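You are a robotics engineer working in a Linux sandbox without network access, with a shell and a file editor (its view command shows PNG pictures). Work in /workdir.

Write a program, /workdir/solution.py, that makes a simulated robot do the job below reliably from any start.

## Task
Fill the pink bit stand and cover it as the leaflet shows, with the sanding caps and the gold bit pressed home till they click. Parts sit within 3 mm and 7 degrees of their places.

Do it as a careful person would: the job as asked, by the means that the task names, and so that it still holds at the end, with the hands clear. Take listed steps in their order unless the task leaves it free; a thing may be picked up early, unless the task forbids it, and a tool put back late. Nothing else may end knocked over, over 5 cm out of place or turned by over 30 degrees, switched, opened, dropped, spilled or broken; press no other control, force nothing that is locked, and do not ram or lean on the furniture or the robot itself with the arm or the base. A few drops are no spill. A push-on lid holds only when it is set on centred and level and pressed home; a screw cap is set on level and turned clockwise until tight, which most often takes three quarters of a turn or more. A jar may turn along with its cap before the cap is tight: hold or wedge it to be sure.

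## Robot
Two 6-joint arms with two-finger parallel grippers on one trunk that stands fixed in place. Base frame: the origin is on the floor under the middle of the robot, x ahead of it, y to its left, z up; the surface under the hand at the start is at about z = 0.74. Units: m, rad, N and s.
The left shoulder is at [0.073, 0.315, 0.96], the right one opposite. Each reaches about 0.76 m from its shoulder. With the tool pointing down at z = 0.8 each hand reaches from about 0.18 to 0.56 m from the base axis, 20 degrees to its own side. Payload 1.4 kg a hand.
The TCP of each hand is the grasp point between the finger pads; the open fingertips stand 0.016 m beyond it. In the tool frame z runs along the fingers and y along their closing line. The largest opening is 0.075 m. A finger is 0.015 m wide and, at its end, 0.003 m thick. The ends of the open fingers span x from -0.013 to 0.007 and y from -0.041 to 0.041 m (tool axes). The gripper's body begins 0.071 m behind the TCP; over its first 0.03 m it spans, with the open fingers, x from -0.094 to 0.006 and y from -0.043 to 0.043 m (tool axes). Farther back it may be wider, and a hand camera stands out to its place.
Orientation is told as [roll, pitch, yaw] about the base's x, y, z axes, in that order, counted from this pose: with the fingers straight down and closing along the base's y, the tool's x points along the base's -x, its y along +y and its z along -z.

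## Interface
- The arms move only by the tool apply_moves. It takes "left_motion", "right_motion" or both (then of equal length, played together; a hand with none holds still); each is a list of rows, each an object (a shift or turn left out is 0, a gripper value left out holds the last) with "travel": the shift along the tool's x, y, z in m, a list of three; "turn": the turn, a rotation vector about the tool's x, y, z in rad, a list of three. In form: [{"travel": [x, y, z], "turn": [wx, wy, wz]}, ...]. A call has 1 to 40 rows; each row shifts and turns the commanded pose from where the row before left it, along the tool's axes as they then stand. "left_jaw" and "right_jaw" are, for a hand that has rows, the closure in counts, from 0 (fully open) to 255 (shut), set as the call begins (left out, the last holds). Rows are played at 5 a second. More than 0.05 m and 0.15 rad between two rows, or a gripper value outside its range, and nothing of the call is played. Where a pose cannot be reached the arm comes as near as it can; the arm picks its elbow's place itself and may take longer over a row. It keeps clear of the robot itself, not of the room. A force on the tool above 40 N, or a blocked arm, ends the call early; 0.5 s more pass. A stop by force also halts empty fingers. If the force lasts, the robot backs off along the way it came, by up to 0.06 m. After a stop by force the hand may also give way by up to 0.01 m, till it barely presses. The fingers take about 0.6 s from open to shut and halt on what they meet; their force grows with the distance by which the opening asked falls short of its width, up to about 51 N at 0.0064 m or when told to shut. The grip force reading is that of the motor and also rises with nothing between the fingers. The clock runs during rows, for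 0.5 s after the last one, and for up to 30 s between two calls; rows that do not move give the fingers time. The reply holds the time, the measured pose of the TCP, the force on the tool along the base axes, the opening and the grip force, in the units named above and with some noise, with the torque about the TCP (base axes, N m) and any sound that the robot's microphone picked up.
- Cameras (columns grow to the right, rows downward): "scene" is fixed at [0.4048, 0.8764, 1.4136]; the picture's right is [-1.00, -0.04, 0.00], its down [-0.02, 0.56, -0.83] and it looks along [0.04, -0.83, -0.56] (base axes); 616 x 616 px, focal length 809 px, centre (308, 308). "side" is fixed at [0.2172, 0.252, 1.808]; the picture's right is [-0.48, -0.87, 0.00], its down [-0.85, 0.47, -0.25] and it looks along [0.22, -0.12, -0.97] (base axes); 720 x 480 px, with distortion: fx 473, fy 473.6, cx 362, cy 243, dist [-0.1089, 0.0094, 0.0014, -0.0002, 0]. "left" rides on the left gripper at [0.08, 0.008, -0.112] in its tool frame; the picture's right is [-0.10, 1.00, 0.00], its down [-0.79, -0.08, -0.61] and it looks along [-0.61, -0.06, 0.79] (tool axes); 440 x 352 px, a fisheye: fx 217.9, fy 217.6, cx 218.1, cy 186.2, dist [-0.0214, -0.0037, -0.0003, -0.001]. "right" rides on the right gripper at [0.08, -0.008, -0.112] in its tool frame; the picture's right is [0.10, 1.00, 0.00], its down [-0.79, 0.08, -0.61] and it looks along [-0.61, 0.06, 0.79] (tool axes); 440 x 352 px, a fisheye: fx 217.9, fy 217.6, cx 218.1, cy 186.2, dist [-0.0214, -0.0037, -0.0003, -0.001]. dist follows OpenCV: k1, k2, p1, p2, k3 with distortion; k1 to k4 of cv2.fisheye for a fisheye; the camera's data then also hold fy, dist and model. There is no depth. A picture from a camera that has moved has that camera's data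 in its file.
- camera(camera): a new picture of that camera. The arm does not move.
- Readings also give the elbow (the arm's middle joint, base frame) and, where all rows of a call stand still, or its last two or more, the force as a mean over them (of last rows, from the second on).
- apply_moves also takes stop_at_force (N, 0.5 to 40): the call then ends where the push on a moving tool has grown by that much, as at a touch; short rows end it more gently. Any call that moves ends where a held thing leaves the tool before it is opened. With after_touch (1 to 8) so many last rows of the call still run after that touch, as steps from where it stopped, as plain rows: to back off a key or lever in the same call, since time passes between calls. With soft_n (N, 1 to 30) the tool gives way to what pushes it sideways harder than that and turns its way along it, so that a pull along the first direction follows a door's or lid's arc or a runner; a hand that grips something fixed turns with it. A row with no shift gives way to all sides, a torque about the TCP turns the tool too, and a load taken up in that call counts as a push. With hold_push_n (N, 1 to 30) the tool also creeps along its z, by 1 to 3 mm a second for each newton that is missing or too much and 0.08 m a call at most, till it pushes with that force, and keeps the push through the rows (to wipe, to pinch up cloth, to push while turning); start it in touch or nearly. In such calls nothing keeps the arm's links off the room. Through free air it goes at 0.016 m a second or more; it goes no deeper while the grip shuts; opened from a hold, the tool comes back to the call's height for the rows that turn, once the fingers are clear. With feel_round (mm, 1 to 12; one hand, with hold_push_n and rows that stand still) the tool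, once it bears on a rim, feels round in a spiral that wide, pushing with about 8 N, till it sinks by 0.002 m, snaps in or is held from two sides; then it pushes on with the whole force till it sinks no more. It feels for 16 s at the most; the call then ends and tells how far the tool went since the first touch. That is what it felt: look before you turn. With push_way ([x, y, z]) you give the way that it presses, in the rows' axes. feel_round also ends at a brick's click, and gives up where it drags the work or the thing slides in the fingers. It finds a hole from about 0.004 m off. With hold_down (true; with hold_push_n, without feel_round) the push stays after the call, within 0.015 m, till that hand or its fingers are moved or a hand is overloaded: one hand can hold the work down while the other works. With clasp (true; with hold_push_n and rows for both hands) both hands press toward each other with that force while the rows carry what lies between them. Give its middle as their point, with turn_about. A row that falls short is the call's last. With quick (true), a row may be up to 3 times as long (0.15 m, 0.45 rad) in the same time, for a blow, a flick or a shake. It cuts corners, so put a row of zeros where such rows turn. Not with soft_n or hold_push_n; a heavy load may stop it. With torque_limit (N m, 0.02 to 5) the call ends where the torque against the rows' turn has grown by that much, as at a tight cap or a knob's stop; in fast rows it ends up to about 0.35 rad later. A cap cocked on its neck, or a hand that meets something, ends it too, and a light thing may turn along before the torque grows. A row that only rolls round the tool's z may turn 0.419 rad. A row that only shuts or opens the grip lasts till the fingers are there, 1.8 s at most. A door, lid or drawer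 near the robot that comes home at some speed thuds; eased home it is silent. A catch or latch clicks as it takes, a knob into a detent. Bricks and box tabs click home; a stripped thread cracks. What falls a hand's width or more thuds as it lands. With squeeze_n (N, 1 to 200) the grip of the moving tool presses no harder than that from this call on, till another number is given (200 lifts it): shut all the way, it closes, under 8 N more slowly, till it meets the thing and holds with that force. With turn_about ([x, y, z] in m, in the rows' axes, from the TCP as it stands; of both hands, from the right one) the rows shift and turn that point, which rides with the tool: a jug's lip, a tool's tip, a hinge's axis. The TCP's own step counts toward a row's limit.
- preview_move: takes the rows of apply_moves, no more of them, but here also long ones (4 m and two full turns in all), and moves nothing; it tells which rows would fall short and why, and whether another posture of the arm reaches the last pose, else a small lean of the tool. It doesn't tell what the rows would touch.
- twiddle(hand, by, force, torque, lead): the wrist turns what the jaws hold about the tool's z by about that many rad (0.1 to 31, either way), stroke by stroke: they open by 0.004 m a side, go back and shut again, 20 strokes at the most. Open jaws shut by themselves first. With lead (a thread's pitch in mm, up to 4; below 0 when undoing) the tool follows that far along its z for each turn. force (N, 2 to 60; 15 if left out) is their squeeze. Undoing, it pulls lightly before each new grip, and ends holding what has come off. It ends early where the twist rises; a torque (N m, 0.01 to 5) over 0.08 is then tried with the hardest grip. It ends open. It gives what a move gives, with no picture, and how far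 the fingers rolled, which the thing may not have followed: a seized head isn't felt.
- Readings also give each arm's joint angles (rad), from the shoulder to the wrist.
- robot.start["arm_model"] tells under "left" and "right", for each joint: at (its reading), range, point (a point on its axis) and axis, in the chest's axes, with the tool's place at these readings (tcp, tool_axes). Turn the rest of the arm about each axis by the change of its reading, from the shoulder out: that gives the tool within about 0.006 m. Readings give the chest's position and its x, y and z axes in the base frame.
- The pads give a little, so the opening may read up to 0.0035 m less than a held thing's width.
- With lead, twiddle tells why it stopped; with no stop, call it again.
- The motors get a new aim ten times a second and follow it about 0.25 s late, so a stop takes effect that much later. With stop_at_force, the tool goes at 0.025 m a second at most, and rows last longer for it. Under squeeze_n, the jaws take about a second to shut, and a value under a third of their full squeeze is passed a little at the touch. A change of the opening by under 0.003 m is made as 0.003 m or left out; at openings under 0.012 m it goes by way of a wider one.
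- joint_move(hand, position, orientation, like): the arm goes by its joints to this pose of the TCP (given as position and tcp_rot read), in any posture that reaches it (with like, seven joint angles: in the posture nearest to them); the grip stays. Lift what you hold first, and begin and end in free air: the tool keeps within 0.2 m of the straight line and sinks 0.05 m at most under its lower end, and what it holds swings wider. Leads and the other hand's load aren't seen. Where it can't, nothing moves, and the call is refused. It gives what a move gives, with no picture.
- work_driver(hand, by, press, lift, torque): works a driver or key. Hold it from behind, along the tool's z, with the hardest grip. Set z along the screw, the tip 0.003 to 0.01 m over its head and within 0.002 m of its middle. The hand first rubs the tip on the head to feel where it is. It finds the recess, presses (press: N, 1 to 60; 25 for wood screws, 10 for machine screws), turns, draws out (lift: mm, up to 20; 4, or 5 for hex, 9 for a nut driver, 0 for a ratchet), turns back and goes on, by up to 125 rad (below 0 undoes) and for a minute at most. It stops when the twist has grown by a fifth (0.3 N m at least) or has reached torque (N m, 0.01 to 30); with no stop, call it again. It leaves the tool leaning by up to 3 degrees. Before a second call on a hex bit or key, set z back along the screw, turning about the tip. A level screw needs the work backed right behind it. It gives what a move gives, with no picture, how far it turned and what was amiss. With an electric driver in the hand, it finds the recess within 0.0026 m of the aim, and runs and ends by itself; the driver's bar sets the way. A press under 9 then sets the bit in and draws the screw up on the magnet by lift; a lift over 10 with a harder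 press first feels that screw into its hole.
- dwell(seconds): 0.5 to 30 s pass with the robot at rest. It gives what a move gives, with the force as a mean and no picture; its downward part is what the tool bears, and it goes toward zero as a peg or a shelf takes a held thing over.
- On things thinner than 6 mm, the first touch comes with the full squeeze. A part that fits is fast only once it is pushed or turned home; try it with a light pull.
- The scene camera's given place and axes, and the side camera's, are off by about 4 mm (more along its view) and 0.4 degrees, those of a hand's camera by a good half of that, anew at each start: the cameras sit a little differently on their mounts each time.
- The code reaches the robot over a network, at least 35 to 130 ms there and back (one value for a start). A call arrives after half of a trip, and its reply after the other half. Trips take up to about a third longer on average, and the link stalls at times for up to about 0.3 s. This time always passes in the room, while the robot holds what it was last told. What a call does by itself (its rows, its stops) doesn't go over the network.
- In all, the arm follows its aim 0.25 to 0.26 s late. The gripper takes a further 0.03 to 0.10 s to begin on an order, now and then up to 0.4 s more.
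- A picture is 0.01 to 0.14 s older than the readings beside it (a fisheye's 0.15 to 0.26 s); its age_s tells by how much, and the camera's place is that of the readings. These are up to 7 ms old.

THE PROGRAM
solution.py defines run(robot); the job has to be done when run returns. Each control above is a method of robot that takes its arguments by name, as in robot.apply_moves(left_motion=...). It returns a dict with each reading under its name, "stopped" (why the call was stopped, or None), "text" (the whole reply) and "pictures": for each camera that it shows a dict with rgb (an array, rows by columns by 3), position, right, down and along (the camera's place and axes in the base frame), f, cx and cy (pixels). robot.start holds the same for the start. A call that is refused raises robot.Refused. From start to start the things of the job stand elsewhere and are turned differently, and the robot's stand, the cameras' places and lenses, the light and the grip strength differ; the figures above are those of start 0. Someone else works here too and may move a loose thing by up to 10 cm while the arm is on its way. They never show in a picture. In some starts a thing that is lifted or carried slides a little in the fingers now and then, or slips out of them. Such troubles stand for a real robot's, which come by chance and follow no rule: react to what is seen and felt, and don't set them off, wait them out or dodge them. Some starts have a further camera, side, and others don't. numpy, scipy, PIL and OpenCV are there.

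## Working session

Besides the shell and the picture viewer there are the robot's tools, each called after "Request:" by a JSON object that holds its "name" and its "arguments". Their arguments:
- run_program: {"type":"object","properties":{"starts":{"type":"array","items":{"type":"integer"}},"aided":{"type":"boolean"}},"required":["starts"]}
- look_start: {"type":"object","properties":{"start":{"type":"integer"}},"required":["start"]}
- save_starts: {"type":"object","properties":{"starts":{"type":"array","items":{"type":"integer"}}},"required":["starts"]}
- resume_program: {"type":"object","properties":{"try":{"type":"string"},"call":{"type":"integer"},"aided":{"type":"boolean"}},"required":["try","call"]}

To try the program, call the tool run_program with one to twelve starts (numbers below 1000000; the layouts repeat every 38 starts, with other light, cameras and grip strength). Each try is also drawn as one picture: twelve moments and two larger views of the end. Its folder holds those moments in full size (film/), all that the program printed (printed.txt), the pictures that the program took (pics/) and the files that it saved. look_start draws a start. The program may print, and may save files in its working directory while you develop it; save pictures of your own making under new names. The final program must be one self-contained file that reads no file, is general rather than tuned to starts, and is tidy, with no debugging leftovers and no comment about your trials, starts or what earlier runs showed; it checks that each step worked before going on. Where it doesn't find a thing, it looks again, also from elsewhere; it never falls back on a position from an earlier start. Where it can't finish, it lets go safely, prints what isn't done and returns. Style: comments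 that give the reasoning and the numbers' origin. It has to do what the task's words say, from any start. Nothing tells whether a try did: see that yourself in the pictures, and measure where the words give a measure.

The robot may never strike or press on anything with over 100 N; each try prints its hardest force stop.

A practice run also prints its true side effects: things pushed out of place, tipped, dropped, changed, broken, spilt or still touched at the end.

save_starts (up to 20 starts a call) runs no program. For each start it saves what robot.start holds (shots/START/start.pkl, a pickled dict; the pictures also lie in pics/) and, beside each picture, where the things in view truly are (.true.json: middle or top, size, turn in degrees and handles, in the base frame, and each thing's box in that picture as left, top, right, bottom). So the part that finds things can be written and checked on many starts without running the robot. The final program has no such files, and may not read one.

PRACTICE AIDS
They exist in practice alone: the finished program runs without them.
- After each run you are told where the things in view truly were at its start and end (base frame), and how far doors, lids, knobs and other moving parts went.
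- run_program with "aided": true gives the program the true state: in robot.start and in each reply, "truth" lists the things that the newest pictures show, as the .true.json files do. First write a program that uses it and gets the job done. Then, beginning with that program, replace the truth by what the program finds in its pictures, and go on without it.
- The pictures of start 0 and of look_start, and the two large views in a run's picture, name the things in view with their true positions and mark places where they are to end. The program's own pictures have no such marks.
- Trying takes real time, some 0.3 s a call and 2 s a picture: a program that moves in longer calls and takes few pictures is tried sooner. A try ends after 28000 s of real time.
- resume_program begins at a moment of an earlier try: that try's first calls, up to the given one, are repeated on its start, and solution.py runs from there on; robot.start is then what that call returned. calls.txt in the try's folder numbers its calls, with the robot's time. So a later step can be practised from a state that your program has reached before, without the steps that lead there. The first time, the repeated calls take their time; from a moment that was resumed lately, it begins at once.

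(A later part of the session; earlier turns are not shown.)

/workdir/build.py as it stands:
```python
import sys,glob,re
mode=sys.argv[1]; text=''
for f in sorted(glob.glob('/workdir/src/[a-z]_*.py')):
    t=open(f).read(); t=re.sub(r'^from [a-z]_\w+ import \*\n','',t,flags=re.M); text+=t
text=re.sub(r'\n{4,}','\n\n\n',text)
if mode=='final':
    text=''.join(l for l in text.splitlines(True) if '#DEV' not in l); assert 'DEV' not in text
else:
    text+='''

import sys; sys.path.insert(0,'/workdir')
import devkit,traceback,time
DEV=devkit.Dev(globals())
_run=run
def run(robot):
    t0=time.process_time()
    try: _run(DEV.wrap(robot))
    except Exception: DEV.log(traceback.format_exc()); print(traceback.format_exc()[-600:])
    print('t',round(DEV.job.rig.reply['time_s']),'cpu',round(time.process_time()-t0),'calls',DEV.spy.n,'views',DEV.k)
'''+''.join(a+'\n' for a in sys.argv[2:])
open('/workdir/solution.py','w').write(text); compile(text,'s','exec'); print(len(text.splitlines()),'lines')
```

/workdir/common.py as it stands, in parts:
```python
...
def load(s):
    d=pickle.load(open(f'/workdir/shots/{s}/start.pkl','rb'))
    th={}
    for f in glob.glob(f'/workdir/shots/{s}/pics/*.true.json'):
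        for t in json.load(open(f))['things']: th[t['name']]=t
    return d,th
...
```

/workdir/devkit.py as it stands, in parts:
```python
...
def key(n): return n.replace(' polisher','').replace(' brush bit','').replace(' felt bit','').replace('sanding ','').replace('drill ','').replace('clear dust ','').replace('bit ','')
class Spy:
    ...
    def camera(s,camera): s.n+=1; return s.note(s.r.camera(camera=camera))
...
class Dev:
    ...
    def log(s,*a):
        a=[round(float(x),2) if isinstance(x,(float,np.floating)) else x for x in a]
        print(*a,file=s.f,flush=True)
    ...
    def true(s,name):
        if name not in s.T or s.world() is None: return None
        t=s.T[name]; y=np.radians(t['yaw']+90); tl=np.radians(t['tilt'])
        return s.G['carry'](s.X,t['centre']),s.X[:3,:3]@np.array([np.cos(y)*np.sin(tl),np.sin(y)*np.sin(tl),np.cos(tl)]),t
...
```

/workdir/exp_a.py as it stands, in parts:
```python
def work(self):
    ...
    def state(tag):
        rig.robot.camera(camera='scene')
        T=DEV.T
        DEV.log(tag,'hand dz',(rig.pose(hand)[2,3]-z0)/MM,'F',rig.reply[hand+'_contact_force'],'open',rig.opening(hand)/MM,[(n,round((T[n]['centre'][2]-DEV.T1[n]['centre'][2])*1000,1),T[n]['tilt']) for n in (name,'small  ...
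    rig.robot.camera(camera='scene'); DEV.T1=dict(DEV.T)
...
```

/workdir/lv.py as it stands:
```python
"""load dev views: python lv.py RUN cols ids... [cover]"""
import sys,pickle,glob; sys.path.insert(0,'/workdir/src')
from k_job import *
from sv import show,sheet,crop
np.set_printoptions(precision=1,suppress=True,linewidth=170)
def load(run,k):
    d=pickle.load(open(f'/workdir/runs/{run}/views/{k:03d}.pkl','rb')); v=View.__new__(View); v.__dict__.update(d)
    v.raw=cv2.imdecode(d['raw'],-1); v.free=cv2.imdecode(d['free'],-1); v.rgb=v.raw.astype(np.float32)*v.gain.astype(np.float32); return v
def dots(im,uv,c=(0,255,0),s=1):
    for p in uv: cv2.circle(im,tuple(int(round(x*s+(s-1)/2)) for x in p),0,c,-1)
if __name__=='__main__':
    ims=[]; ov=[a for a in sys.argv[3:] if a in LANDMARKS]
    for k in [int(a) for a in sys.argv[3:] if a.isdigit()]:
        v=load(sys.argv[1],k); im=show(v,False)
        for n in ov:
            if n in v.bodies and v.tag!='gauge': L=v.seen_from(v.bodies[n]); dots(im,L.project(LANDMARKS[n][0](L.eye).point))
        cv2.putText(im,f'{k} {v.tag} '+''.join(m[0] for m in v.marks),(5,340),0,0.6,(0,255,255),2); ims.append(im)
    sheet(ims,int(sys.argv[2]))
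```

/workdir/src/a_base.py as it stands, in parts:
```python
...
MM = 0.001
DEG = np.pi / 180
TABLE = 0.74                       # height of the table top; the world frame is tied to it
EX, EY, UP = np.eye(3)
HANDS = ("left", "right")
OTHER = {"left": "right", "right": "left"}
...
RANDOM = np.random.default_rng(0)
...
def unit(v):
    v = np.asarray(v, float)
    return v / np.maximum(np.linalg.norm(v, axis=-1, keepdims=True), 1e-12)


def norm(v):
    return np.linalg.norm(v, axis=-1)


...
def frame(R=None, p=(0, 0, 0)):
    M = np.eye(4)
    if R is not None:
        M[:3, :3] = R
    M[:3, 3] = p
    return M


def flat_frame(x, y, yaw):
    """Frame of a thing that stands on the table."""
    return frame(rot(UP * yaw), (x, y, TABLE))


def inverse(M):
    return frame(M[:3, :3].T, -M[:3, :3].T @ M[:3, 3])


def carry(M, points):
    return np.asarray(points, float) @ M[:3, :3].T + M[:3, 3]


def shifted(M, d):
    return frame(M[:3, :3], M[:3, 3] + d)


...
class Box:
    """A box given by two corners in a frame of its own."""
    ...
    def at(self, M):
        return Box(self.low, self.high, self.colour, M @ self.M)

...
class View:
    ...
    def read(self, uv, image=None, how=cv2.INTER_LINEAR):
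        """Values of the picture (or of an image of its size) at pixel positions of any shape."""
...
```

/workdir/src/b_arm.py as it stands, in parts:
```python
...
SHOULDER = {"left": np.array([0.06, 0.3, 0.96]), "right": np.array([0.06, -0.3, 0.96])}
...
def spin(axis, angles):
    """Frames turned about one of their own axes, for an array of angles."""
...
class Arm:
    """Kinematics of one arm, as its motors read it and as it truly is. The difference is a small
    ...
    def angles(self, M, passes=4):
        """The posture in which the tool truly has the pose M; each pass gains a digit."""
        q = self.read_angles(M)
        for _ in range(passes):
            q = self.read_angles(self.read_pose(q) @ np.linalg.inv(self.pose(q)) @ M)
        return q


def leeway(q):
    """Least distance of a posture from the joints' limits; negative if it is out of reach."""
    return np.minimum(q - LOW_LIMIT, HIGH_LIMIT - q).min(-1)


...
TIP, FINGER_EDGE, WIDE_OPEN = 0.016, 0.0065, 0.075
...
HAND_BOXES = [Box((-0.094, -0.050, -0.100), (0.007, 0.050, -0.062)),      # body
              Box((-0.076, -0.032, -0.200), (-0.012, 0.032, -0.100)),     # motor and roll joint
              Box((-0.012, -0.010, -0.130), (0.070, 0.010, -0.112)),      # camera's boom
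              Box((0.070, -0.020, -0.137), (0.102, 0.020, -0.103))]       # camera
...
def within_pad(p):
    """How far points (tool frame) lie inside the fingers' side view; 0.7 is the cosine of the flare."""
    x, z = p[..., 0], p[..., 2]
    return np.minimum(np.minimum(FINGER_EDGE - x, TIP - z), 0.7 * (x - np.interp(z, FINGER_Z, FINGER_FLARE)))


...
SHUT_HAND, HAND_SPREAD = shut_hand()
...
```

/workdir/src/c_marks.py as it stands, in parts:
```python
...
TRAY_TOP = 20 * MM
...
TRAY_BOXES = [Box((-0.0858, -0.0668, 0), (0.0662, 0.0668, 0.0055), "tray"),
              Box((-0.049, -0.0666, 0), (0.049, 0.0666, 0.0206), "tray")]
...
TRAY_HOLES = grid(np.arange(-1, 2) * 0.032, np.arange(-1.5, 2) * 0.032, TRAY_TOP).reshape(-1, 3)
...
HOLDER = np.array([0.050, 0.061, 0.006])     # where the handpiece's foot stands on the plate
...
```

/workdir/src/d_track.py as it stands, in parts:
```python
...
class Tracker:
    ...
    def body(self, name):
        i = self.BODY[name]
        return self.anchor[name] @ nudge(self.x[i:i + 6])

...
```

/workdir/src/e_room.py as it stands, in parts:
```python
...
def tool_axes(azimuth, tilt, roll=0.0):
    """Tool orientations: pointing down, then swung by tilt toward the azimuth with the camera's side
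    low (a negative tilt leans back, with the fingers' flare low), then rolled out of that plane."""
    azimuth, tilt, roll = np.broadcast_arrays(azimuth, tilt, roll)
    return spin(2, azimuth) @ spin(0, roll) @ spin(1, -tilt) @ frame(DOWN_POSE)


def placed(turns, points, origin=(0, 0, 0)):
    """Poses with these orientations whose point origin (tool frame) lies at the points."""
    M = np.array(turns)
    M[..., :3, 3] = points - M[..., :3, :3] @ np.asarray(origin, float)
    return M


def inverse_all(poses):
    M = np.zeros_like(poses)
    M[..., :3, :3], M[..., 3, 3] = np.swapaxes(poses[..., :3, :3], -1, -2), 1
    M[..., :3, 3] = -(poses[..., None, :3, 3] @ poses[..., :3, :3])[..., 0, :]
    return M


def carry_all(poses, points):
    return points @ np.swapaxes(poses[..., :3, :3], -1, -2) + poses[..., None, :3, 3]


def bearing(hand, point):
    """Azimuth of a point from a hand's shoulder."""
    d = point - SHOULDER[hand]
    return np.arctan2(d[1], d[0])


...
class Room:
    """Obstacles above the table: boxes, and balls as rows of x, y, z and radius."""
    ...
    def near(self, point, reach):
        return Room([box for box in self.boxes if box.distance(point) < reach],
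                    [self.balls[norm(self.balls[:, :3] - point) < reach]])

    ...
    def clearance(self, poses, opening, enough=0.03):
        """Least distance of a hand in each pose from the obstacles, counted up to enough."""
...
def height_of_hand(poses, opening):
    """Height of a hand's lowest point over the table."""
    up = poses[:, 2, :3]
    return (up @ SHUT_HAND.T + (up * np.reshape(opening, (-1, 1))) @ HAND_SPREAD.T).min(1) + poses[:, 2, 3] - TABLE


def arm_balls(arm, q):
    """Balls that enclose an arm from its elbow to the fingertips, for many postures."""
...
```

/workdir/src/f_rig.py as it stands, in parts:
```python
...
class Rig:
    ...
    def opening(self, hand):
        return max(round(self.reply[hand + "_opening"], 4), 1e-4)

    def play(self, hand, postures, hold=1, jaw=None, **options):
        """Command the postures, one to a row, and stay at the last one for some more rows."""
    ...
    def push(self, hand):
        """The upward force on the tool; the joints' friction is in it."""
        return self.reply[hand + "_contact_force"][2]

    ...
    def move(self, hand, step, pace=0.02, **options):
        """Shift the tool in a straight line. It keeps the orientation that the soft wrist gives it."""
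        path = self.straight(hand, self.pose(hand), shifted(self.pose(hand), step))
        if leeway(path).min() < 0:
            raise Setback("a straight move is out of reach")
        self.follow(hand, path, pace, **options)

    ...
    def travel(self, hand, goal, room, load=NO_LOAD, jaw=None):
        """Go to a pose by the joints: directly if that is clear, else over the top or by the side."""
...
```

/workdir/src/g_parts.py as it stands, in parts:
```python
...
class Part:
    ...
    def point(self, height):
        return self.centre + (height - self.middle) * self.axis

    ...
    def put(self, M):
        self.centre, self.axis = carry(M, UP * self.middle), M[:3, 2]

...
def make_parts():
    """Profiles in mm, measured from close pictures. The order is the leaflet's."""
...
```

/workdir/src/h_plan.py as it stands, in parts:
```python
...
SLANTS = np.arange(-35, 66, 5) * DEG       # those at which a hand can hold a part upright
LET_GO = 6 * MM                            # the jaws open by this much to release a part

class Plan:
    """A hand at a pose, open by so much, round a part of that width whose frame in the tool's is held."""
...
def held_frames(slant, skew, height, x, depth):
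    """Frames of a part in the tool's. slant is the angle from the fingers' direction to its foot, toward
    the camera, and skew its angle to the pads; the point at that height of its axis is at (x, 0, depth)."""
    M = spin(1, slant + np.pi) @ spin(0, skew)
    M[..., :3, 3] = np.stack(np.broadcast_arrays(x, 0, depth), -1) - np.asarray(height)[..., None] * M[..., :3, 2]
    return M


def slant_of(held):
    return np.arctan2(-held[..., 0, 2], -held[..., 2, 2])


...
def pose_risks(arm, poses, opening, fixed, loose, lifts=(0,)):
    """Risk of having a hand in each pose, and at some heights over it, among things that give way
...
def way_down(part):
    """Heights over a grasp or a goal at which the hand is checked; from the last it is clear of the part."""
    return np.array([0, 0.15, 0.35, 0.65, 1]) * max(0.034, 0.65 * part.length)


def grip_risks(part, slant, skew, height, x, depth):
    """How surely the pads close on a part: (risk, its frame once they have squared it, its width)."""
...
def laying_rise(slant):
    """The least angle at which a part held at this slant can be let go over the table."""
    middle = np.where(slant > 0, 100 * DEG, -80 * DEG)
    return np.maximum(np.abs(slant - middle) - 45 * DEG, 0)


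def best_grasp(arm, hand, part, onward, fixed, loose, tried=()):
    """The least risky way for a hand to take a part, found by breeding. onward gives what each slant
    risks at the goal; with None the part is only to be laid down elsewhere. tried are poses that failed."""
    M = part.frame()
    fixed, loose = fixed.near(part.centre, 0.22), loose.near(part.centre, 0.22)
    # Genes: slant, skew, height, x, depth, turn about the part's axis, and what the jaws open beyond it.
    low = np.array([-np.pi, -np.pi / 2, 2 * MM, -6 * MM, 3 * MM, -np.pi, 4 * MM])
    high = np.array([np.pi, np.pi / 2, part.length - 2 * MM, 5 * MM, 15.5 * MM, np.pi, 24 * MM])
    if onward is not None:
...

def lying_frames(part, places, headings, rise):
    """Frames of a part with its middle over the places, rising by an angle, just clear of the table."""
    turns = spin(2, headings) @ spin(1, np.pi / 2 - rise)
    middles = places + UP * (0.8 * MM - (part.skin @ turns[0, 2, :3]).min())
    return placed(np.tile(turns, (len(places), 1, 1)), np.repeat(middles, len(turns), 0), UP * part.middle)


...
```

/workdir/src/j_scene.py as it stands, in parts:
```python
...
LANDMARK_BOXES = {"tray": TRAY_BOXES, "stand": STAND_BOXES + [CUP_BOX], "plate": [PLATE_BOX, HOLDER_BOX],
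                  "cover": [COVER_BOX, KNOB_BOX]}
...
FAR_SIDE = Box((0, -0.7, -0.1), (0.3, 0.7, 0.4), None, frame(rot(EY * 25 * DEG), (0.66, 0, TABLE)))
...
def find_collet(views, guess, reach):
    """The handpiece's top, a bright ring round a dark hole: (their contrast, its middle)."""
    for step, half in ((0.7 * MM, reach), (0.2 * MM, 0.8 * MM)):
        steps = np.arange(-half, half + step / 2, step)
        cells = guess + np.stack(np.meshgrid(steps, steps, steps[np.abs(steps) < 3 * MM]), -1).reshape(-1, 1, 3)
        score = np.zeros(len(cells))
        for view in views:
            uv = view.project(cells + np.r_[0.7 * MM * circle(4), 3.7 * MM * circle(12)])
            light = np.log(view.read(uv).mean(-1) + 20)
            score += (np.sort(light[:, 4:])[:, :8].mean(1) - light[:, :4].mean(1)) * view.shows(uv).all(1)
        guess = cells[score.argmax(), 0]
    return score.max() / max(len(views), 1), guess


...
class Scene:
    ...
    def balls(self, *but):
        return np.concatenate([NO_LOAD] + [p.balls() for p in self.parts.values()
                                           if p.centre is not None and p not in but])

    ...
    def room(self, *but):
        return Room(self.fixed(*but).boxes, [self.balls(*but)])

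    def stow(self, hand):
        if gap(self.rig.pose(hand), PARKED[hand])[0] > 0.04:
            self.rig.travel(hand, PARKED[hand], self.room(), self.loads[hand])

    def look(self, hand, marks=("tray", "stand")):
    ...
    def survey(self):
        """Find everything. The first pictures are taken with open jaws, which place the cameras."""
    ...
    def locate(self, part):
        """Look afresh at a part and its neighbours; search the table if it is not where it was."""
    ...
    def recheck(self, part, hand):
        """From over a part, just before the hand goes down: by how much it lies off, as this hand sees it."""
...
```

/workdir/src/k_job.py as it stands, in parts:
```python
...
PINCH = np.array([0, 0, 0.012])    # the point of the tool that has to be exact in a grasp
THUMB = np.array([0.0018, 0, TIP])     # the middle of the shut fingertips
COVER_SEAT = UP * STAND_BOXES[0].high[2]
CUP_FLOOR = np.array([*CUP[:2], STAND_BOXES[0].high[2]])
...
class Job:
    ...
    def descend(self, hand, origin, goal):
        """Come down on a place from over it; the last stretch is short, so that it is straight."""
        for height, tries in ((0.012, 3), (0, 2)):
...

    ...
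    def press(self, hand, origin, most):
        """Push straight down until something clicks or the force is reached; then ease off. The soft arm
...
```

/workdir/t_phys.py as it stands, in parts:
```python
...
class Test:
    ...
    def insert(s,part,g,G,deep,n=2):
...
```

```bash
cd /workdir; python - <<'EOF'
import re
p='src/h_plan.py'; t=open(p).read()
old=t[t.index('def best_grasp('):t.index('def lying_frames(')]
new='''def breed(risks_of, genes, low, high, scale):
    """The least risky genes within bounds: the best of each round have children that differ from them
    by less and less."""
    for k, size in enumerate(np.geomspace(1, 0.1, 9)):
        risks = risks_of(genes)
        order = np.argsort(risks)[:max(40 - 6 * k, 5)]
        shape = (170, len(scale))
        changes = size * scale * RANDOM.normal(size=shape) * (RANDOM.random(shape) < 0.6)
        genes = np.r_[genes[order], np.clip(np.resize(genes[order], shape) + changes, low, high)]
    return risks[order[0]], genes[:1]


def hopeful(arm, poses, most=600):
    """Most poses drawn at random are plainly out of the question; these are the numbers of the best."""
    keep = np.flatnonzero((poses[:, 2, 2] < -0.42) & (height_of_hand(poses, 0.02) > -5 * MM))
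    return keep[np.argsort(-np.minimum(leeway(arm.angles(poses[keep], 1)), 0.07), kind="stable")[:most]]


def best_grasp(arm, hand, part, onward, fixed, loose, tried=()):
    """The least risky way for a hand to take a part. onward gives what each slant risks at the goal;
    with None the part is only to be laid down elsewhere. tried are poses that failed."""
    M = part.frame()
    fixed, loose = fixed.near(part.centre, 0.22), loose.near(part.centre, 0.22)

    def poses_of(genes):
        return M @ spin(2, genes[:, 5]) @ inverse_all(held_frames(*genes[:, :5].T))

    def risks_of(genes):
        slant, skew, poses = genes[:, 0], genes[:, 1], poses_of(genes)
        risk, held, width = grip_risks(part, *genes[:, :5].T)
        risk += pose_risks(arm, poses, np.minimum(width + genes[:, 6], WIDE_OPEN), fixed, loose, way_down(part))
        if onward is None:
            risk += 0.12 * laying_rise(slant_of(held)) * (np.abs(skew) < 55 * DEG)
        else:                              # its foot has to stand out, and the head must not swing
            risk += np.interp(slant, SLANTS, onward) + (width < 3 * MM)
            risk += 0.1 * np.clip(1 + within_pad(held[:, :3, 3]) / (4 * MM), 0, 3)
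        for pose in tried:
            risk += 0.1 * np.exp(-np.abs(poses - pose)[:, :3].reshape(len(poses), -1).sum(1) / 0.8)
        return risk

    # Genes: slant, skew, height, x, depth, turn about the part's axis, and what the jaws open beyond it.
    low = np.array([-4, -np.pi / 2, 2 * MM, -6 * MM, 3 * MM, -4, 4 * MM])
    high = np.array([4, np.pi / 2, part.length - 2 * MM, 5 * MM, 15.5 * MM, 4, 24 * MM])
    if onward is not None:
        low[:3] = SLANTS[0], 0, max(part.profile[0, 0] + 2 * MM, part.waist - 10 * MM)
        high[:3] = SLANTS[-1], 0, min(high[2], part.waist + 10 * MM)
    genes = RANDOM.uniform(low, high, (5000, 7))
    genes[:, 3:5] = RANDOM.uniform((-1 * MM, 10 * MM), (3 * MM, 14 * MM), (len(genes), 2))
    if onward is None:
        genes[::3, 1] *= 0.2
        genes[1::3, 1:3] = np.c_[np.sign(genes[1::3, 1]) * np.pi / 2, 0 * genes[1::3, 1] + part.length / 2]
    genes = genes[hopeful(arm, poses_of(genes))]
    if not len(genes):
        return Plan()
    risk, best = breed(risks_of, genes, low, high, np.array([0.2, 0.2, 3 * MM, 1.5 * MM, 1.5 * MM, 0.2, 4 * MM]))
    _, held, width = grip_risks(part, *best[:, :5].T)
    return Plan(risk, hand, poses_of(best)[0], min(width[0] + best[0, 6], WIDE_OPEN), held[0], width[0])


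def hand_room(arm, pose):
    """A shut hand and its arm as obstacles for the other."""
    return Room([box.at(pose) for box in HAND_BOXES],
                [np.c_[carry(pose, SHUT_HAND), np.full(len(SHUT_HAND), 3 * MM)], arm_balls(arm, arm.angles(pose))[:6]])


def best_pin(arm, hand, tray, part, fixed, loose):
    """How shut fingertips can hold the tray down while the other hand pulls a bit out of it."""
    base, block = TRAY_BOXES
    bit = carry(inverse(tray), part.centre)[:2]
    # The other hand needs a funnel of room over the bit, leaning toward its own shoulder.
    up = np.arange(0, 0.16, 0.012)[:, None]
    lean = unit((SHOULDER[OTHER[hand]] - SHOULDER[hand]) / 0.6 + 3 * UP)
    funnel = Room([], [np.c_[part.centre + up * lean, 8 * MM + 0.4 * up]])

    def poses_of(genes):
        x, y, azimuth, tilt, roll = genes.T
        poses = placed(tool_axes(azimuth, tilt) @ spin(2, roll), carry(tray, np.c_[x, y, 0 * x]), THUMB)
        poses[:, 2, 3] += TRAY_TOP + 4 * MM - (carry_all(poses, SHUT_HAND[:12])[..., 2].min(1) - TABLE)
        return poses

    def risks_of(genes):
        poses, away = poses_of(genes), genes[:, :2] - bit
        # The tray would tip about the edge beyond the fingertips, which have the shorter lever.
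        lever = (np.where(away > 0, base.high[:2], base.low[:2]) - genes[:, :2]) / (away + 1e-9)
        return (pose_risks(arm, poses, 0, fixed, loose, (0, 0.008, 0.02, 0.04)) + 0.1 / lever.min(1)
                + 0.05 * genes[:, 3] ** 2 + 10 * (0.015 - funnel.clearance(poses, 0, 0.015)))

    # Genes: x and y on the tray, azimuth, tilt, and the roll about the fingers.
    ahead = bearing(hand, part.centre)
    low = np.r_[block.low[:2] + 9 * MM, ahead - 1.2, 0, -2]
    high = np.r_[block.high[:2] - 9 * MM, ahead + 1.2, 62 * DEG, 2]
    genes = RANDOM.uniform(low, high, (6000, 5))
    genes = genes[hopeful(arm, poses_of(genes))]
    risk, best = breed(risks_of, genes, low, high, np.array([8 * MM, 8 * MM, 0.15, 0.08, 0.2]))
    return Plan(risk, hand, poses_of(best)[0], 0)


'''
t=t.replace(old,new)
t=t.replace('''LET_GO = 6 * MM ''','''THUMB = np.array([0.0018, 0, TIP])         # the middle of the shut fingertips
LET_GO = 6 * MM ''')
open(p,'w').write(t)
p='src/k_job.py'; t=open(p).read()
t=t.replace('THUMB = np.array([0.0018, 0, TIP])     # the middle of the shut fingertips\n','')
open(p,'w').write(t)
EOF
cat > tscene.py <<'EOF'
"""truth scenes from shots"""
import json,glob,sys,time; sys.path.insert(0,'/workdir/src')
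from j_scene import *
from devkit import key
def tscene(s):
    T={}
    for f in glob.glob(f'/workdir/shots/{s}/pics/*.true.json'):
        for t in json.load(open(f))['things']: T[key(t['name'])]=t
    sm=T['small mandrel']; R=flat_frame(*sm['centre'][:2],(sm['yaw']+90)*DEG)@frame(None,(-0.032,0.016,0))
    st=T['stand']; S=flat_frame(*st['centre'][:2],st['yaw']*DEG)@frame(None,(-0.0243,0,0))
    c=T['cover']; C=flat_frame(*c['centre'][:2],c['yaw']*DEG); H=T['handpiece']; P=flat_frame(*H['centre'][:2],(H['yaw']+90)*DEG)@frame(None,-HOLDER*(1,1,0))
    parts=make_parts()
    for n,p in parts.items():
        t=T.get(n)
        if t is None: continue
        y=(t['yaw']+90)*DEG; tl=t['tilt']*DEG; p.axis=np.array([np.cos(y)*np.sin(tl),np.sin(y)*np.sin(tl),np.cos(tl)]); p.centre=np.array(t['centre'])+p.axis*(p.middle-p.length/2)
    parts['gold'].put(R@frame(None,(0,-0.048,0.006)))
    bodies=dict(tray=R,stand=S,cover=C,plate=P)
    boxes=[b.at(M) for n,M in bodies.items() for b in LANDMARK_BOXES[n]]
    return parts,bodies,Room(boxes+[FAR_SIDE],map(box_balls,boxes)),Room([],[p.balls() for p in parts.values() if p.centre is not None])
EOF
cat > pin1.py <<'EOF'
from tscene import *
np.set_printoptions(precision=2,suppress=True)
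arms={h:Arm(h) for h in HANDS}
for s in [0,2,3,4,5,6,10,12,13,14,20,21,26,28,31,33,34,35]:
    parts,B,fixed,loose=tscene(s)
    for n,p in parts.items():
        if p.centre is None or not p.is_bit or p.axis[2]<0.95: continue
        f=carry(inverse(B['tray']),p.point(0.014))
        if abs(f[0])>0.05 or abs(f[1])>0.067 or norm((f-TRAY_HOLES)[:,:2]).min()<0.0015: continue
        row=f'{s} {n} {(f[:2]*1000).round()}'; t0=time.time()
        for h in HANDS:
            pin=best_pin(arms[h],h,B['tray'],p,fixed,loose); hr=hand_room(arms[h],pin.pose); o=OTHER[h]
            g=best_grasp(arms[o],o,p,0.04*SLANTS**2,Room(fixed.boxes+hr.boxes,[fixed.balls,hr.balls]),loose)
            d=carry(pin.pose,THUMB)-p.centre
            row+=f' | pin {h[0]} {pin.risk:.2f} d {norm(d[:2])*1000:.0f} tilt {np.degrees(np.arccos(-pin.pose[2,2])):.0f} grasp {g.risk:.2f}'
            if g.risk<1: row+=f' sl {slant_of(g.held)/DEG:.0f} gap {hr.clearance(g.pose[None],g.opening)[0]*1000:.0f}'
        print(row,round(time.time()-t0,1),flush=True)
EOF
OMP_NUM_THREADS=1 python pin1.py
```

```text
0 orange [ 7. 56.] | pin l 0.09 d 23 tilt 49 grasp 0.21 sl 65 gap 5 | pin r 0.08 d 25 tilt 50 grasp 0.01 sl 8 gap 6 6.4
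2 green [  4. -12.] | pin l 0.08 d 23 tilt 48 grasp 0.04 sl 46 gap 5 | pin r 0.07 d 23 tilt 42 grasp 0.02 sl 1 gap 5 7.1
3 orange [-22.  60.] | pin l 0.10 d 32 tilt 41 grasp 0.05 sl 58 gap 5 | pin r 0.08 d 37 tilt 40 grasp 0.00 sl -5 gap 8 7.4
4 medium mandrel [48. 62.] | pin l 0.11 d 64 tilt 39 grasp 0.08 sl 65 gap 5 | pin r 0.08 d 31 tilt 53 grasp 0.01 sl -19 gap 7 7.7
5 purple [9. 7.] | pin l 0.08 d 25 tilt 39 grasp 0.04 sl 48 gap 6 | pin r 0.07 d 23 tilt 41 grasp 0.01 sl 1 gap 7 6.7
6 green [ -3. -18.] | pin l 0.07 d 28 tilt 40 grasp 0.04 sl 45 gap 7 | pin r 0.08 d 23 tilt 42 grasp 0.01 sl 2 gap 7 7.2
6 yellow [-5. 32.] | pin l 0.08 d 23 tilt 41 grasp 0.04 sl 49 gap 6 | pin r 0.07 d 23 tilt 44 grasp 0.00 sl 0 gap 8 6.8
10 purple [ 4. 44.] | pin l 0.10 d 35 tilt 57 grasp 1.79 | pin r 0.08 d 23 tilt 48 grasp 0.01 sl 4 gap 7 6.0
12 green [-41. -58.] | pin l 0.11 d 56 tilt 22 grasp 0.05 sl 51 gap 19 | pin r 0.12 d 35 tilt 54 grasp 0.02 sl -9 gap 5 6.8
13 purple [ 3. 32.] | pin l 0.09 d 25 tilt 58 grasp 0.07 sl 62 gap 5 | pin r 0.06 d 22 tilt 40 grasp 0.01 sl -1 gap 8 6.7
14 white [-2. 19.] | pin l 0.07 d 24 tilt 37 grasp 0.26 sl 63 gap 9 | pin r 0.08 d 23 tilt 47 grasp 0.01 sl 5 gap 8 5.8
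20 medium mandrel [-36.   0.] | pin l 0.08 d 25 tilt 50 grasp 0.03 sl 39 gap 9 | pin r 0.08 d 26 tilt 49 grasp 0.02 sl -11 gap 5 6.5
21 green [-38.  21.] | pin l 0.14 d 60 tilt 25 grasp 0.03 sl 42 gap 8 | pin r 0.08 d 39 tilt 40 grasp 0.01 sl -2 gap 9 6.1
26 large mandrel [-24.  56.] | pin l 0.10 d 29 tilt 61 grasp 0.10 sl 64 gap 4 | pin r 0.06 d 22 tilt 42 grasp 0.01 sl -15 gap 8 6.5
28 blue [-16.  49.] | pin l 0.09 d 21 tilt 47 grasp 0.06 sl 51 gap 5 | pin r 0.07 d 21 tilt 42 grasp 0.01 sl -12 gap 8 6.7
28 yellow [-47.   8.] | pin l 0.10 d 26 tilt 36 grasp 0.04 sl 51 gap 7 | pin r 0.12 d 45 tilt 45 grasp 0.00 sl -7 gap 11 7.2
28 pink [-26. -32.] | pin l 0.06 d 24 tilt 41 grasp 0.03 sl 39 gap 8 | pin r 0.11 d 17 tilt 43 grasp 0.01 sl -8 gap 6 7.4
31 white [-37.  11.] | pin l 0.07 d 29 tilt 34 grasp 0.04 sl 50 gap 5 | pin r 0.09 d 32 tilt 45 grasp 0.01 sl -12 gap 7 6.4
33 white [-36.  12.] | pin l 0.11 d 26 tilt 50 grasp 0.03 sl 44 gap 10 | pin r 0.11 d 32 tilt 55 grasp 0.01 sl -22 gap 7 6.8
34 green [ -4. -12.] | pin l 0.08 d 26 tilt 42 grasp 0.04 sl 45 gap 6 | pin r 0.07 d 23 tilt 40 grasp 0.01 sl -5 gap 5 6.8
35 blue [23. 58.] | pin l 0.07 d 23 tilt 45 grasp 2.05 | pin r 0.16 d 51 tilt 62 grasp 0.01 sl 6 gap 26 4.2
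```

```bash
cd /workdir; python - <<'EOF'
p='src/h_plan.py'; t=open(p).read()
t=t.replace('''    """A shut hand and its arm as obstacles for the other."""
    return Room([box.at(pose) for box in HAND_BOXES],
                [np.c_[carry(pose, SHUT_HAND), np.full(len(SHUT_HAND), 3 * MM)], arm_balls(arm, arm.angles(pose))[:6]])
''','''    """A shut hand and its arm as obstacles for the other, with a margin for the errors of both arms."""
    fingers = np.c_[carry(pose, SHUT_HAND), np.where(SHUT_HAND[:, 2] > -0.01, 4 * MM, 8 * MM)]
    return Room([Box(box.low - 8 * MM, box.high + 8 * MM, None, pose) for box in HAND_BOXES],
                [fingers, arm_balls(arm, arm.angles(pose))[:6]])
''')
open(p,'w').write(t)
EOF
cat > exp_b.py <<'EOF'
def work(self):
    rig,scene=self.rig,self.scene
    scene.survey()
    name={0:'orange',2:'green',13:'purple',14:'white',3:'orange',5:'purple',28:'blue',6:'yellow',35:'blue'}[DEV.start%38]
    part=self.parts[name]; scene.locate(part)
    fixed,loose=scene.fixed(),scene.loose(); hand,other='left','right'
    pin=best_pin(rig.arms[other],other,self.tracker.body('tray'),part,fixed,loose); hr=hand_room(rig.arms[other],pin.pose)
    plan=best_grasp(rig.arms[hand],hand,part,0.04*SLANTS**2,Room(fixed.boxes+hr.boxes,[fixed.balls,hr.balls]),loose)
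    DEV.plan('take',part,plan); DEV.log('pin',pin.risk,(carry(pin.pose,THUMB)-part.centre)/MM,pin.pose[:3,2])
    scene.stow(hand); rig.travel(other,shifted(pin.pose,UP*0.04),scene.room(),jaw=0); scene.look(other)
    self.descend(other,THUMB,carry(pin.pose,THUMB))
    spot=carry(rig.pose(other),THUMB)
    self.press(other,THUMB,14)
    rig.travel(hand, shifted(plan.pose, UP * 0.034), scene.room(), jaw=plan.opening)
    shift=scene.recheck(part,hand); self.descend(hand,PINCH,carry(plan.pose,PINCH)+shift)
    rig.play(hand, [], hold=6, jaw=0, squeeze_n=200)
    z0=rig.pose(hand)[2,3]
    def state(tag):
        rig.robot.camera(camera='scene')
        T=DEV.T
        DEV.log(tag,'hand dz',(rig.pose(hand)[2,3]-z0)/MM,'F',rig.reply[hand+'_contact_force'],'pin',rig.push(other),(carry(rig.pose(other),THUMB)-spot)/MM,'open',rig.opening(hand)/MM,[(n,round((T[n]['centre'][2]-DEV.T1[n]['centre'][2])*1000,1),T[n]['tilt']) for n in (name,'small mandrel') if n in T and n in DEV.T1])
    rig.robot.camera(camera='scene'); DEV.T1=dict(DEV.T)
    state('grasped')
    try:
        for k in range(16):
            rig.move(hand,UP*0.002,0.004); state('lift')
    except Setback as s: DEV.log('SETBACK',s); state('end')
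    raise SystemExit
Job.work=work
EOF
python - <<'EOF'
t=open('/workdir/build.py').read()
t=t.replace("    except Exception: DEV.log(traceback.format_exc()); print(traceback.format_exc()[-600:])","    except SystemExit: pass\n    except Exception: DEV.log(traceback.format_exc()); print(traceback.format_exc()[-200:])")
open('/workdir/build.py','w').write(t)
EOF
python build.py dev "$(cat exp_b.py)"
```

```text
2565 lines
```

Request:
{"name": "run_program", "arguments": {"starts": [2,13,14], "aided": true}}

```text
start 2: the program ran to its end; ended at 198 s after 125 calls; force stops 0; side effects: bit rack is still touched; bit green is still touched; bit yellow is still touched; picture: runs/021_start2/film.png
truly, at the start (base frame, m): bit stand middle [0.461, -0.027, 0.765], turned -139.0 degrees; orange polisher middle [0.56, 0.188, 0.747], turned 136.0 degrees; blue polisher middle [0.522, 0.238, 0.769], turned -90.0 degrees; green polisher middle [0.494, 0.178, 0.768], turned 108.0 degrees; yellow polisher middle [0.49, 0.206, 0.767], turned -90.0 degrees; pink polisher middle [0.522, 0.142, 0.769], turned -90.0 degrees; white polisher middle [0.458, 0.238, 0.767], turned -90.0 degrees; small mandrel middle [0.522, 0.174, 0.765], turned -90.0 degrees; medium mandrel middle [0.426, 0.262, 0.754], turned 81.0 degrees; large mandrel middle [0.591, 0.167, 0.748], turned -137.0 degrees; purple brush bit middle [0.522, 0.206, 0.767], turned -90.0 degrees; red felt bit middle [0.562, 0.227, 0.746], turned 175.0 degrees; drill handpiece middle [0.579, -0.226, 0.799], turned -87.0 degrees; clear dust cover middle [0.431, -0.345, 0.782], turned 61.0 degrees; small sanding cap middle [0.422, 0.15, 0.753], turned -90.0 degrees; medium sanding cap middle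 [0.617, 0.186, 0.746], turned 58.0 degrees
truly, at the end (base frame, m): bit stand middle [0.461, -0.027, 0.765], turned -139.0 degrees; orange polisher middle [0.559, 0.193, 0.752], turned 127.0 degrees; blue polisher middle [0.519, 0.256, 0.783], turned -89.0 degrees; green polisher middle [0.492, 0.197, 0.775], turned 108.0 degrees; yellow polisher middle [0.488, 0.225, 0.777], turned -90.0 degrees; pink polisher middle [0.52, 0.161, 0.772], turned -89.0 degrees; white polisher middle [0.455, 0.256, 0.78], turned -89.0 degrees; small mandrel middle [0.52, 0.193, 0.772], turned -89.0 degrees; medium mandrel middle [0.434, 0.284, 0.746], turned -84.0 degrees; large mandrel middle [0.591, 0.167, 0.748], turned -137.0 degrees; purple brush bit middle [0.519, 0.224, 0.777], turned -89.0 degrees; red felt bit middle [0.564, 0.227, 0.746], turned 175.0 degrees; drill handpiece middle [0.579, -0.226, 0.799], turned -87.0 degrees; clear dust cover middle [0.431, -0.345, 0.782], turned 61.0 degrees; small sanding cap middle [0.42, 0.17, 0.756], turned -89.0 degrees; medium sanding cap middle [0.617, 0.186, 0.746], turned 58.0 degrees
t 198 cpu 28 calls 125 views 21

start 13: the program ran to its end; ended at 182 s after 84 calls; force stops 0; side effects: bit rack is still touched; picture: runs/021_start13/film.png
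truly, at the start (base frame, m): bit stand middle [0.466, -0.059, 0.765], turned 154.0 degrees; orange polisher middle [0.573, 0.118, 0.746], turned 77.0 degrees; blue polisher middle [0.502, 0.301, 0.746], turned -4.0 degrees; green polisher middle [0.431, 0.146, 0.752], turned -170.0 degrees; yellow polisher middle [0.582, 0.248, 0.746], turned -176.0 degrees; pink polisher middle [0.522, 0.142, 0.769], turned -90.0 degrees; white polisher middle [0.458, 0.238, 0.767], turned -90.0 degrees; small mandrel middle [0.522, 0.174, 0.765], turned -90.0 degrees; medium mandrel middle [0.586, 0.209, 0.746], turned 165.0 degrees; large mandrel middle [0.409, 0.264, 0.753], turned -2.0 degrees; purple brush bit middle [0.493, 0.222, 0.768], turned 30.0 degrees; red felt bit middle [0.553, 0.176, 0.752], turned 7.0 degrees; drill handpiece middle [0.571, -0.218, 0.799], turned -86.0 degrees; clear dust cover middle [0.442, -0.32, 0.781], turned -53.0 degrees; small sanding cap middle [0.501, 0.115, 0.745], turned -145.0 degrees; medium sanding cap middle [0.422, 0.23, 0.755], turned -90.0 degrees
truly, at the end (base frame, m): bit stand middle [0.466, -0.059, 0.765], turned 154.0 degrees; orange polisher middle [0.573, 0.118, 0.746], turned 77.0 degrees; blue polisher middle [0.502, 0.301, 0.746], turned -4.0 degrees; green polisher middle [0.432, 0.149, 0.752], turned -170.0 degrees; yellow polisher middle [0.582, 0.248, 0.746], turned -176.0 degrees; pink polisher middle [0.524, 0.144, 0.769], turned -90.0 degrees; white polisher middle [0.461, 0.241, 0.767], turned -90.0 degrees; small mandrel middle [0.524, 0.176, 0.765], turned -90.0 degrees; medium mandrel middle [0.586, 0.209, 0.746], turned 165.0 degrees; large mandrel middle [0.411, 0.267, 0.753], turned -2.0 degrees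; purple brush bit middle [0.507, 0.224, 0.768], turned 27.0 degrees; red felt bit middle [0.555, 0.178, 0.752], turned 6.0 degrees; drill handpiece middle [0.571, -0.218, 0.799], turned -86.0 degrees; clear dust cover middle [0.442, -0.32, 0.781], turned -53.0 degrees; small sanding cap middle [0.501, 0.115, 0.745], turned -145.0 degrees; medium sanding cap middle [0.424, 0.233, 0.755], turned -90.0 degrees
carry(plan.pose,PINCH)+shift)
  File "solution.py", line 2055, in recheck
    raise Setback("the " + part.name + " is no longer where it was")
<run_path>.Setback: the purple is no longer where it was

t 182 cpu 27 calls 84 views 21

start 14: the program ran to its end; ended at 188 s after 94 calls; force stops 0; side effects: bit rack is still touched; picture: runs/021_start14/film.png
truly, at the start (base frame, m): bit stand middle [0.485, -0.003, 0.765], turned -10.0 degrees; orange polisher middle [0.621, 0.25, 0.745], turned 148.0 degrees; blue polisher middle [0.507, 0.159, 0.746], turned -77.0 degrees; green polisher middle [0.616, 0.208, 0.746], turned 178.0 degrees; yellow polisher middle [0.435, 0.137, 0.746], turned 80.0 degrees; pink polisher middle [0.614, 0.292, 0.746], turned 137.0 degrees; white polisher middle [0.538, 0.259, 0.767], turned -163.0 degrees; small mandrel middle [0.572, 0.224, 0.765], turned -90.0 degrees; medium mandrel middle [0.508, 0.256, 0.767], turned -90.0 degrees; large mandrel middle [0.571, 0.172, 0.764], turned -107.0 degrees; purple brush bit middle [0.458, 0.309, 0.747], turned -136.0 degrees; red felt bit middle [0.5, 0.359, 0.746], turned -77.0 degrees; drill handpiece middle [0.623, -0.19, 0.799], turned -87.0 degrees; clear dust cover middle [0.544, -0.254, 0.783], turned -87.0 degrees; small sanding cap middle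 [0.485, 0.238, 0.751], turned 2.0 degrees; medium sanding cap middle [0.472, 0.28, 0.755], turned -90.0 degrees
truly, at the end (base frame, m): bit stand middle [0.485, -0.003, 0.765], turned -10.0 degrees; orange polisher middle [0.622, 0.249, 0.746], turned 155.0 degrees; blue polisher middle [0.507, 0.159, 0.746], turned -77.0 degrees; green polisher middle [0.615, 0.207, 0.746], turned 176.0 degrees; yellow polisher middle [0.435, 0.137, 0.746], turned 80.0 degrees; pink polisher middle [0.623, 0.285, 0.746], turned 173.0 degrees; white polisher middle [0.543, 0.254, 0.767], turned -179.0 degrees; small mandrel middle [0.567, 0.211, 0.766], turned -102.0 degrees; medium mandrel middle [0.514, 0.26, 0.767], turned -108.0 degrees; large mandrel middle [0.554, 0.095, 0.748], turned -2.0 degrees; purple brush bit middle [0.464, 0.322, 0.747], turned -104.0 degrees; red felt bit middle [0.5, 0.359, 0.746], turned -77.0 degrees; drill handpiece middle [0.623, -0.19, 0.799], turned -87.0 degrees; clear dust cover middle [0.544, -0.254, 0.783], turned -87.0 degrees; small sanding cap middle [0.486, 0.264, 0.751], turned 173.0 degrees; medium sanding cap middle [0.489, 0.3, 0.755], turned -109.0 degrees
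t 188 cpu 27 calls 94 views 21
```

```bash
cd /workdir; for s in 2 13 14; do echo == $s; grep -v '^  fit\|^  \[v' runs/021_start$s/log.txt | head -40 | cut -c1-170; done
```

```text
== 2
take green left risk 0.04 slant -27 w 12.0 open 24 z [0.07, -0.45, -0.89] foot [-15.    0.   39.5] h [31.7]
pin 0.07 [-20.6 -13.4 -12.8] [ 0.4  0.5 -0.7]
  press [-0.3  0.1 -1.8] 0.9 0
  press [ 0.8 -0.2 -3.9] -2.1 0
  press [ 0.5 -0.2 -4.9] 1.9 0
  press [ 0.4  0.5 -4.9] 2.5 0
  press [ 1.2  0.9 -5.1] 2.8 0
  press [ 1.3  1.  -5.3] 2.3 0
  press [ 1.4  1.1 -5.2] 2.4 0
  press [ 1.4  0.7 -5.6] 4.2 0
  press [ 0.9  1.  -6. ] 3.7 0
  press [ 1.   1.1 -6.3] 5.4 0
  press [ 1.3  0.7 -6.4] 3.9 0
  press [ 0.4  1.2 -6.6] 5.1 0
  press [ 0.8  0.8 -7.1] 8.1 0
  press [ 2.   0.7 -7.3] 8.3 0
  press [ 0.8  1.9 -7. ] 4.7 0
  press [ 1.2  1.5 -7. ] 4.3 0
  press [ 1.8  0.4 -7.1] 5.1 0
  press [ 0.7  1.3 -7.7] 4.4 0
  press [ 0.7  1.2 -7.9] 6.4 0
  press [ 0.9  0.9 -8.2] 8.9 0
  press [ 0.5  1.1 -8.5] 7.8 0
  press [ 0.4  1.1 -8.5] 8.5 0
  press [ 1.   0.4 -8.6] 8.8 0
  press [ 0.3  0.9 -9. ] 10.0 0
  press [ 0.7  0.8 -9.4] 9.6 0
  press [ 1.3  0.4 -9.7] 10.6 0
  press [  1.2   1.5 -10.1] 10.9 0
  press [  0.7   1.1 -10.6] 8.9 0
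  press [  0.4   1.1 -10.9] 11.2 0
  press [  0.6   1.  -11.2] 12.1 0
recheck 0.71 1.0 [0.8 0.4 0. ] ['tray', 'stand']
grasped hand dz 0.0 F [-1.9, -1.3, 1.1] pin 11.9 [  0.9   0.8 -11.1] open 10.5 [('green', 0.0, 0), ('small mandrel', 0.0, 0)]
lift hand dz 0.61 F [3.8, 0.6, -0.2] pin 10.6 [  0.9   1.  -11.1] open 10.5 [('green', 0.0, 0), ('small mandrel', 0.0, 0)]
lift hand dz 0.9 F [-0.7, -0.9, -4.4] pin 11.9 [  0.9   1.  -11.1] open 10.5 [('green', 0.0, 0), ('small mandrel', 0.0, 0)]
lift hand dz 1.5 F [5.2, -0.8, -6.8] pin 11.0 [  0.9   1.1 -11.1] open 10.5 [('green', 0.0, 1), ('small mandrel', 0.0, 0)]
lift hand dz 2.11 F [-1.1, -0.9, -9.4] pin 12.2 [  0.7   1.4 -11. ] open 10.5 [('green', 0.0, 1), ('small mandrel', 1.0, 0)]
lift hand dz 2.42 F [0.6, -2.4, -10.6] pin 11.5 [  0.5   1.8 -10.8] open 10.5 [('green', 0.0, 1), ('small mandrel', 0.0, 0)]
lift hand dz 3.42 F [4.8, -1.8, -12.9] pin 11.0 [  0.3   2.8 -10.4] open 10.5 [('green', 1.0, 1), ('small mandrel', 1.0, 1)]
== 13
take purple left risk 0.01 slant -11 w 12.0 open 35 z [-0.1, -0.16, -0.98] foot [-8.9  0.  42.7] h [32.6]
pin 0.06 [-14.7 -16.6 -15.7] [ 0.4  0.5 -0.8]
  press [ 0.1 -0.1 -1.1] 0.5 0
  press [-0.4 -0.8 -3.5] 1.2 0
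  press [-0.1  0.  -5.3] 2.3 0
  press [ 0.1  0.  -5.4] 2.4 0
  press [ 1.   1.2 -5.5] 3.0 0
  press [ 2.   1.6 -5.8] 4.4 0
  press [ 0.9  2.5 -5.6] 2.4 0
  press [ 1.3  2.1 -5.5] 1.3 0
  press [ 0.8  2.2 -5.7] 1.0 0
  press [ 1.4  0.2 -5.9] 2.3 0
  press [ 1.1  0.5 -5.9] 2.1 0
  press [ 0.2  0.7 -6.5] 4.6 0
  press [ 0.4  0.6 -7. ] 6.0 0
  press [ 1.4  0.5 -7.3] 5.7 0
  press [ 1.2  0.9 -7.5] 6.4 0
  press [ 0.1  1.6 -7.4] 7.6 0
  press [ 1.3  1.1 -7.8] 8.1 0
  press [ 1.4  1.4 -7.6] 6.1 0
  press [ 1.3  1.4 -7.8] 6.8 0
  press [ 0.6  1.8 -8.3] 7.0 0
  press [ 0.3  1.7 -8.5] 7.4 0
  press [ 0.5  1.2 -8.2] 6.6 0
  press [ 0.6  0.7 -8.6] 7.7 0
  press [ 1.1  0.2 -8.9] 6.7 0
  press [ 1.1  0.1 -9.3] 8.3 0
  press [ 0.4  0.9 -9.8] 11.3 0
  press [  0.5   0.4 -10.6] 11.9 0
  press [  0.2   1.2 -10.6] 11.8 0
  press [  0.7   0.8 -11. ] 12.9 0
  press [  1.2   0.5 -11.5] 14.8 0
recheck -0.03 1.0 [ 1.2 -0.4  0. ] ['tray']
Traceback (most recent call last):
  File "solution.py", line 2533, in run
    try: _run(DEV.wrap(robot))
         ~~~~^^^^^^^^^^^^^^^^^
  File "solution.py", line 2520, in run
    job.work()
    ~~~~~~~~^^
== 14
take white left risk 0.01 slant 4 w 12.0 open 25 z [0.01, 0.08, -1.0] foot [ 2.   0.  39.8] h [28.8]
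pin 0.08 [-14.3 -18.6 -12.8] [ 0.4  0.6 -0.7]
  press [-0.3  0.1 -0.4] 1.6 0
  press [-0.1 -0.3 -2.6] 0.7 0
  press [ 0.7  0.9 -3.3] 1.1 0
  press [ 1.5  1.3 -3. ] 0.1 0
  press [ 0.5  1.1 -3.9] 3.7 0
  press [ 1.   1.3 -3.5] 0.8 0
  press [ 0.9  1.4 -3.9] 2.3 0
  press [ 0.9  1.1 -3.9] 2.0 0
  press [ 0.7  0.8 -4.3] 1.7 0
  press [ 0.6  0.9 -4.4] 2.1 0
  press [ 0.7  0.6 -4.5] 1.9 0
  press [ 0.4  0.7 -4.8] 3.2 0
  press [ 0.7  0.4 -5.3] 4.8 0
  press [ 0.5  0.6 -5.5] 4.2 0
  press [ 0.5  0.7 -6. ] 6.8 0
  press [ 0.6  0.7 -6.1] 6.0 0
  press [ 0.6  0.9 -6.2] 6.3 0
  press [ 1.   0.4 -6.2] 5.0 0
  press [ 0.6  1.1 -6.5] 7.9 0
  press [ 0.6  1.5 -6.4] 5.8 0
  press [ 1.   1.  -6.5] 5.1 0
  press [ 1.1  0.8 -6.8] 5.6 0
  press [ 0.   1.2 -6.7] 4.2 0
  press [ 0.9  0.6 -7.3] 5.5 0
  press [ 0.6  1.  -7.2] 5.8 0
  press [ 0.6  0.1 -7.4] 6.2 0
  press [ 0.4  0.3 -8.2] 9.3 0
  press [ 0.7  0.  -8.4] 8.9 0
  press [-0.2  1.  -8.5] 10.0 0
  press [ 0.6  0.6 -9. ] 10.8 0
recheck 0.35 1.0 [ 0.4 -0.4  0. ] ['tray']
grasped hand dz 0.0 F [-0.1, 1.4, 1.7] pin 10.4 [ 1.4  0.5 -8.9] open 11.2 [('white', 0.0, 1), ('small mandrel', -1.0, 2)]
lift hand dz 0.52 F [-1.8, 0.9, -1.0] pin 8.5 [ 1.6  0.4 -8.9] open 10.4 [('white', 0.0, 1), ('small mandrel', -1.0, 0)]
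lift hand dz 1.16 F [5.5, 1.5, -0.9] pin 9.8 [ 1.7  0.4 -8.9] open 10.4 [('white', 0.0, 1), ('small mandrel', 0.0, 1)]
   << 93 ['stopped in row 1 (left hand): the held thing left the tool; the commanded pose is now the measured one'] stopped in row 1 (left hand): the held thing left the 
SETBACK the left arm stopped: stopped in row 1 (left hand): the held thing left the tool; the commanded pose is now the measured one
end hand dz 2.24 F [1.9, 0.3, -0.9] pin 2.0 [ 4.7  2.2 -1.7] open 0.1 [('white', -1.0, 2), ('small mandrel', 0.0, 2)]
```

```bash
cd /workdir; grep '^lift\|SETB\|^end' runs/021_start2/log.txt | tail -11| cut -c1-170; python - <<'EOF'
import cv2,glob,numpy as np
ims=[]
for r in ('021_start13','021_start14'):
    fs=sorted(glob.glob(f'/workdir/runs/{r}/pics/*_scene.png'))
    print(r,[f.split('/')[-1] for f in fs])
    for f in fs:
        im=cv2.imread(f); ims.append(im)
EOF
python lv.py 021_start13 2 18 19 20 21 tray
```

```text
lift hand dz 3.42 F [4.8, -1.8, -12.9] pin 11.0 [  0.3   2.8 -10.4] open 10.5 [('green', 1.0, 1), ('small mandrel', 1.0, 1)]
lift hand dz 3.72 F [3.8, -2.3, -12.8] pin 10.9 [  0.3   3.4 -10.2] open 10.5 [('green', 1.0, 2), ('small mandrel', 1.0, 1)]
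lift hand dz 4.82 F [3.2, -2.5, -12.8] pin 11.0 [ 0.2  4.  -9.6] open 10.5 [('green', 2.0, 2), ('small mandrel', 2.0, 3)]
lift hand dz 5.92 F [0.5, -2.0, -13.6] pin 10.4 [ 0.1  4.4 -9.3] open 10.5 [('green', 3.0, 3), ('small mandrel', 2.0, 3)]
lift hand dz 6.22 F [1.0, -3.2, -14.4] pin 11.4 [ 0.2  4.5 -9.1] open 10.5 [('green', 3.0, 3), ('small mandrel', 3.0, 4)]
lift hand dz 6.93 F [1.4, -1.5, -14.0] pin 11.1 [ 0.5  4.8 -9.2] open 10.5 [('green', 3.0, 3), ('small mandrel', 3.0, 4)]
lift hand dz 7.83 F [-0.5, -1.2, -15.6] pin 11.3 [ 0.7  5.1 -8.8] open 10.5 [('green', 4.0, 4), ('small mandrel', 4.0, 5)]
lift hand dz 8.23 F [-3.7, -3.2, -14.0] pin 11.6 [ 0.8  5.2 -8.6] open 10.5 [('green', 5.0, 4), ('small mandrel', 4.0, 5)]
lift hand dz 9.45 F [1.1, -1.6, -16.1] pin 10.4 [ 0.7  5.2 -8.3] open 10.5 [('green', 5.0, 5), ('small mandrel', 5.0, 6)]
lift hand dz 10.44 F [2.2, -0.4, -16.5] pin 10.8 [ 0.9  5.5 -7.7] open 10.5 [('green', 6.0, 5), ('small mandrel', 6.0, 6)]
lift hand dz 11.54 F [1.9, -0.4, -16.8] pin 10.6 [ 1.3  5.9 -7.3] open 10.5 [('green', 7.0, 5), ('small mandrel', 7.0, 7)]
021_start13 ['000_scene.png']
021_start14 ['000_scene.png', '108_scene.png', '109_scene.png', '111_scene.png', '113_scene.png', '115_scene.png']
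```

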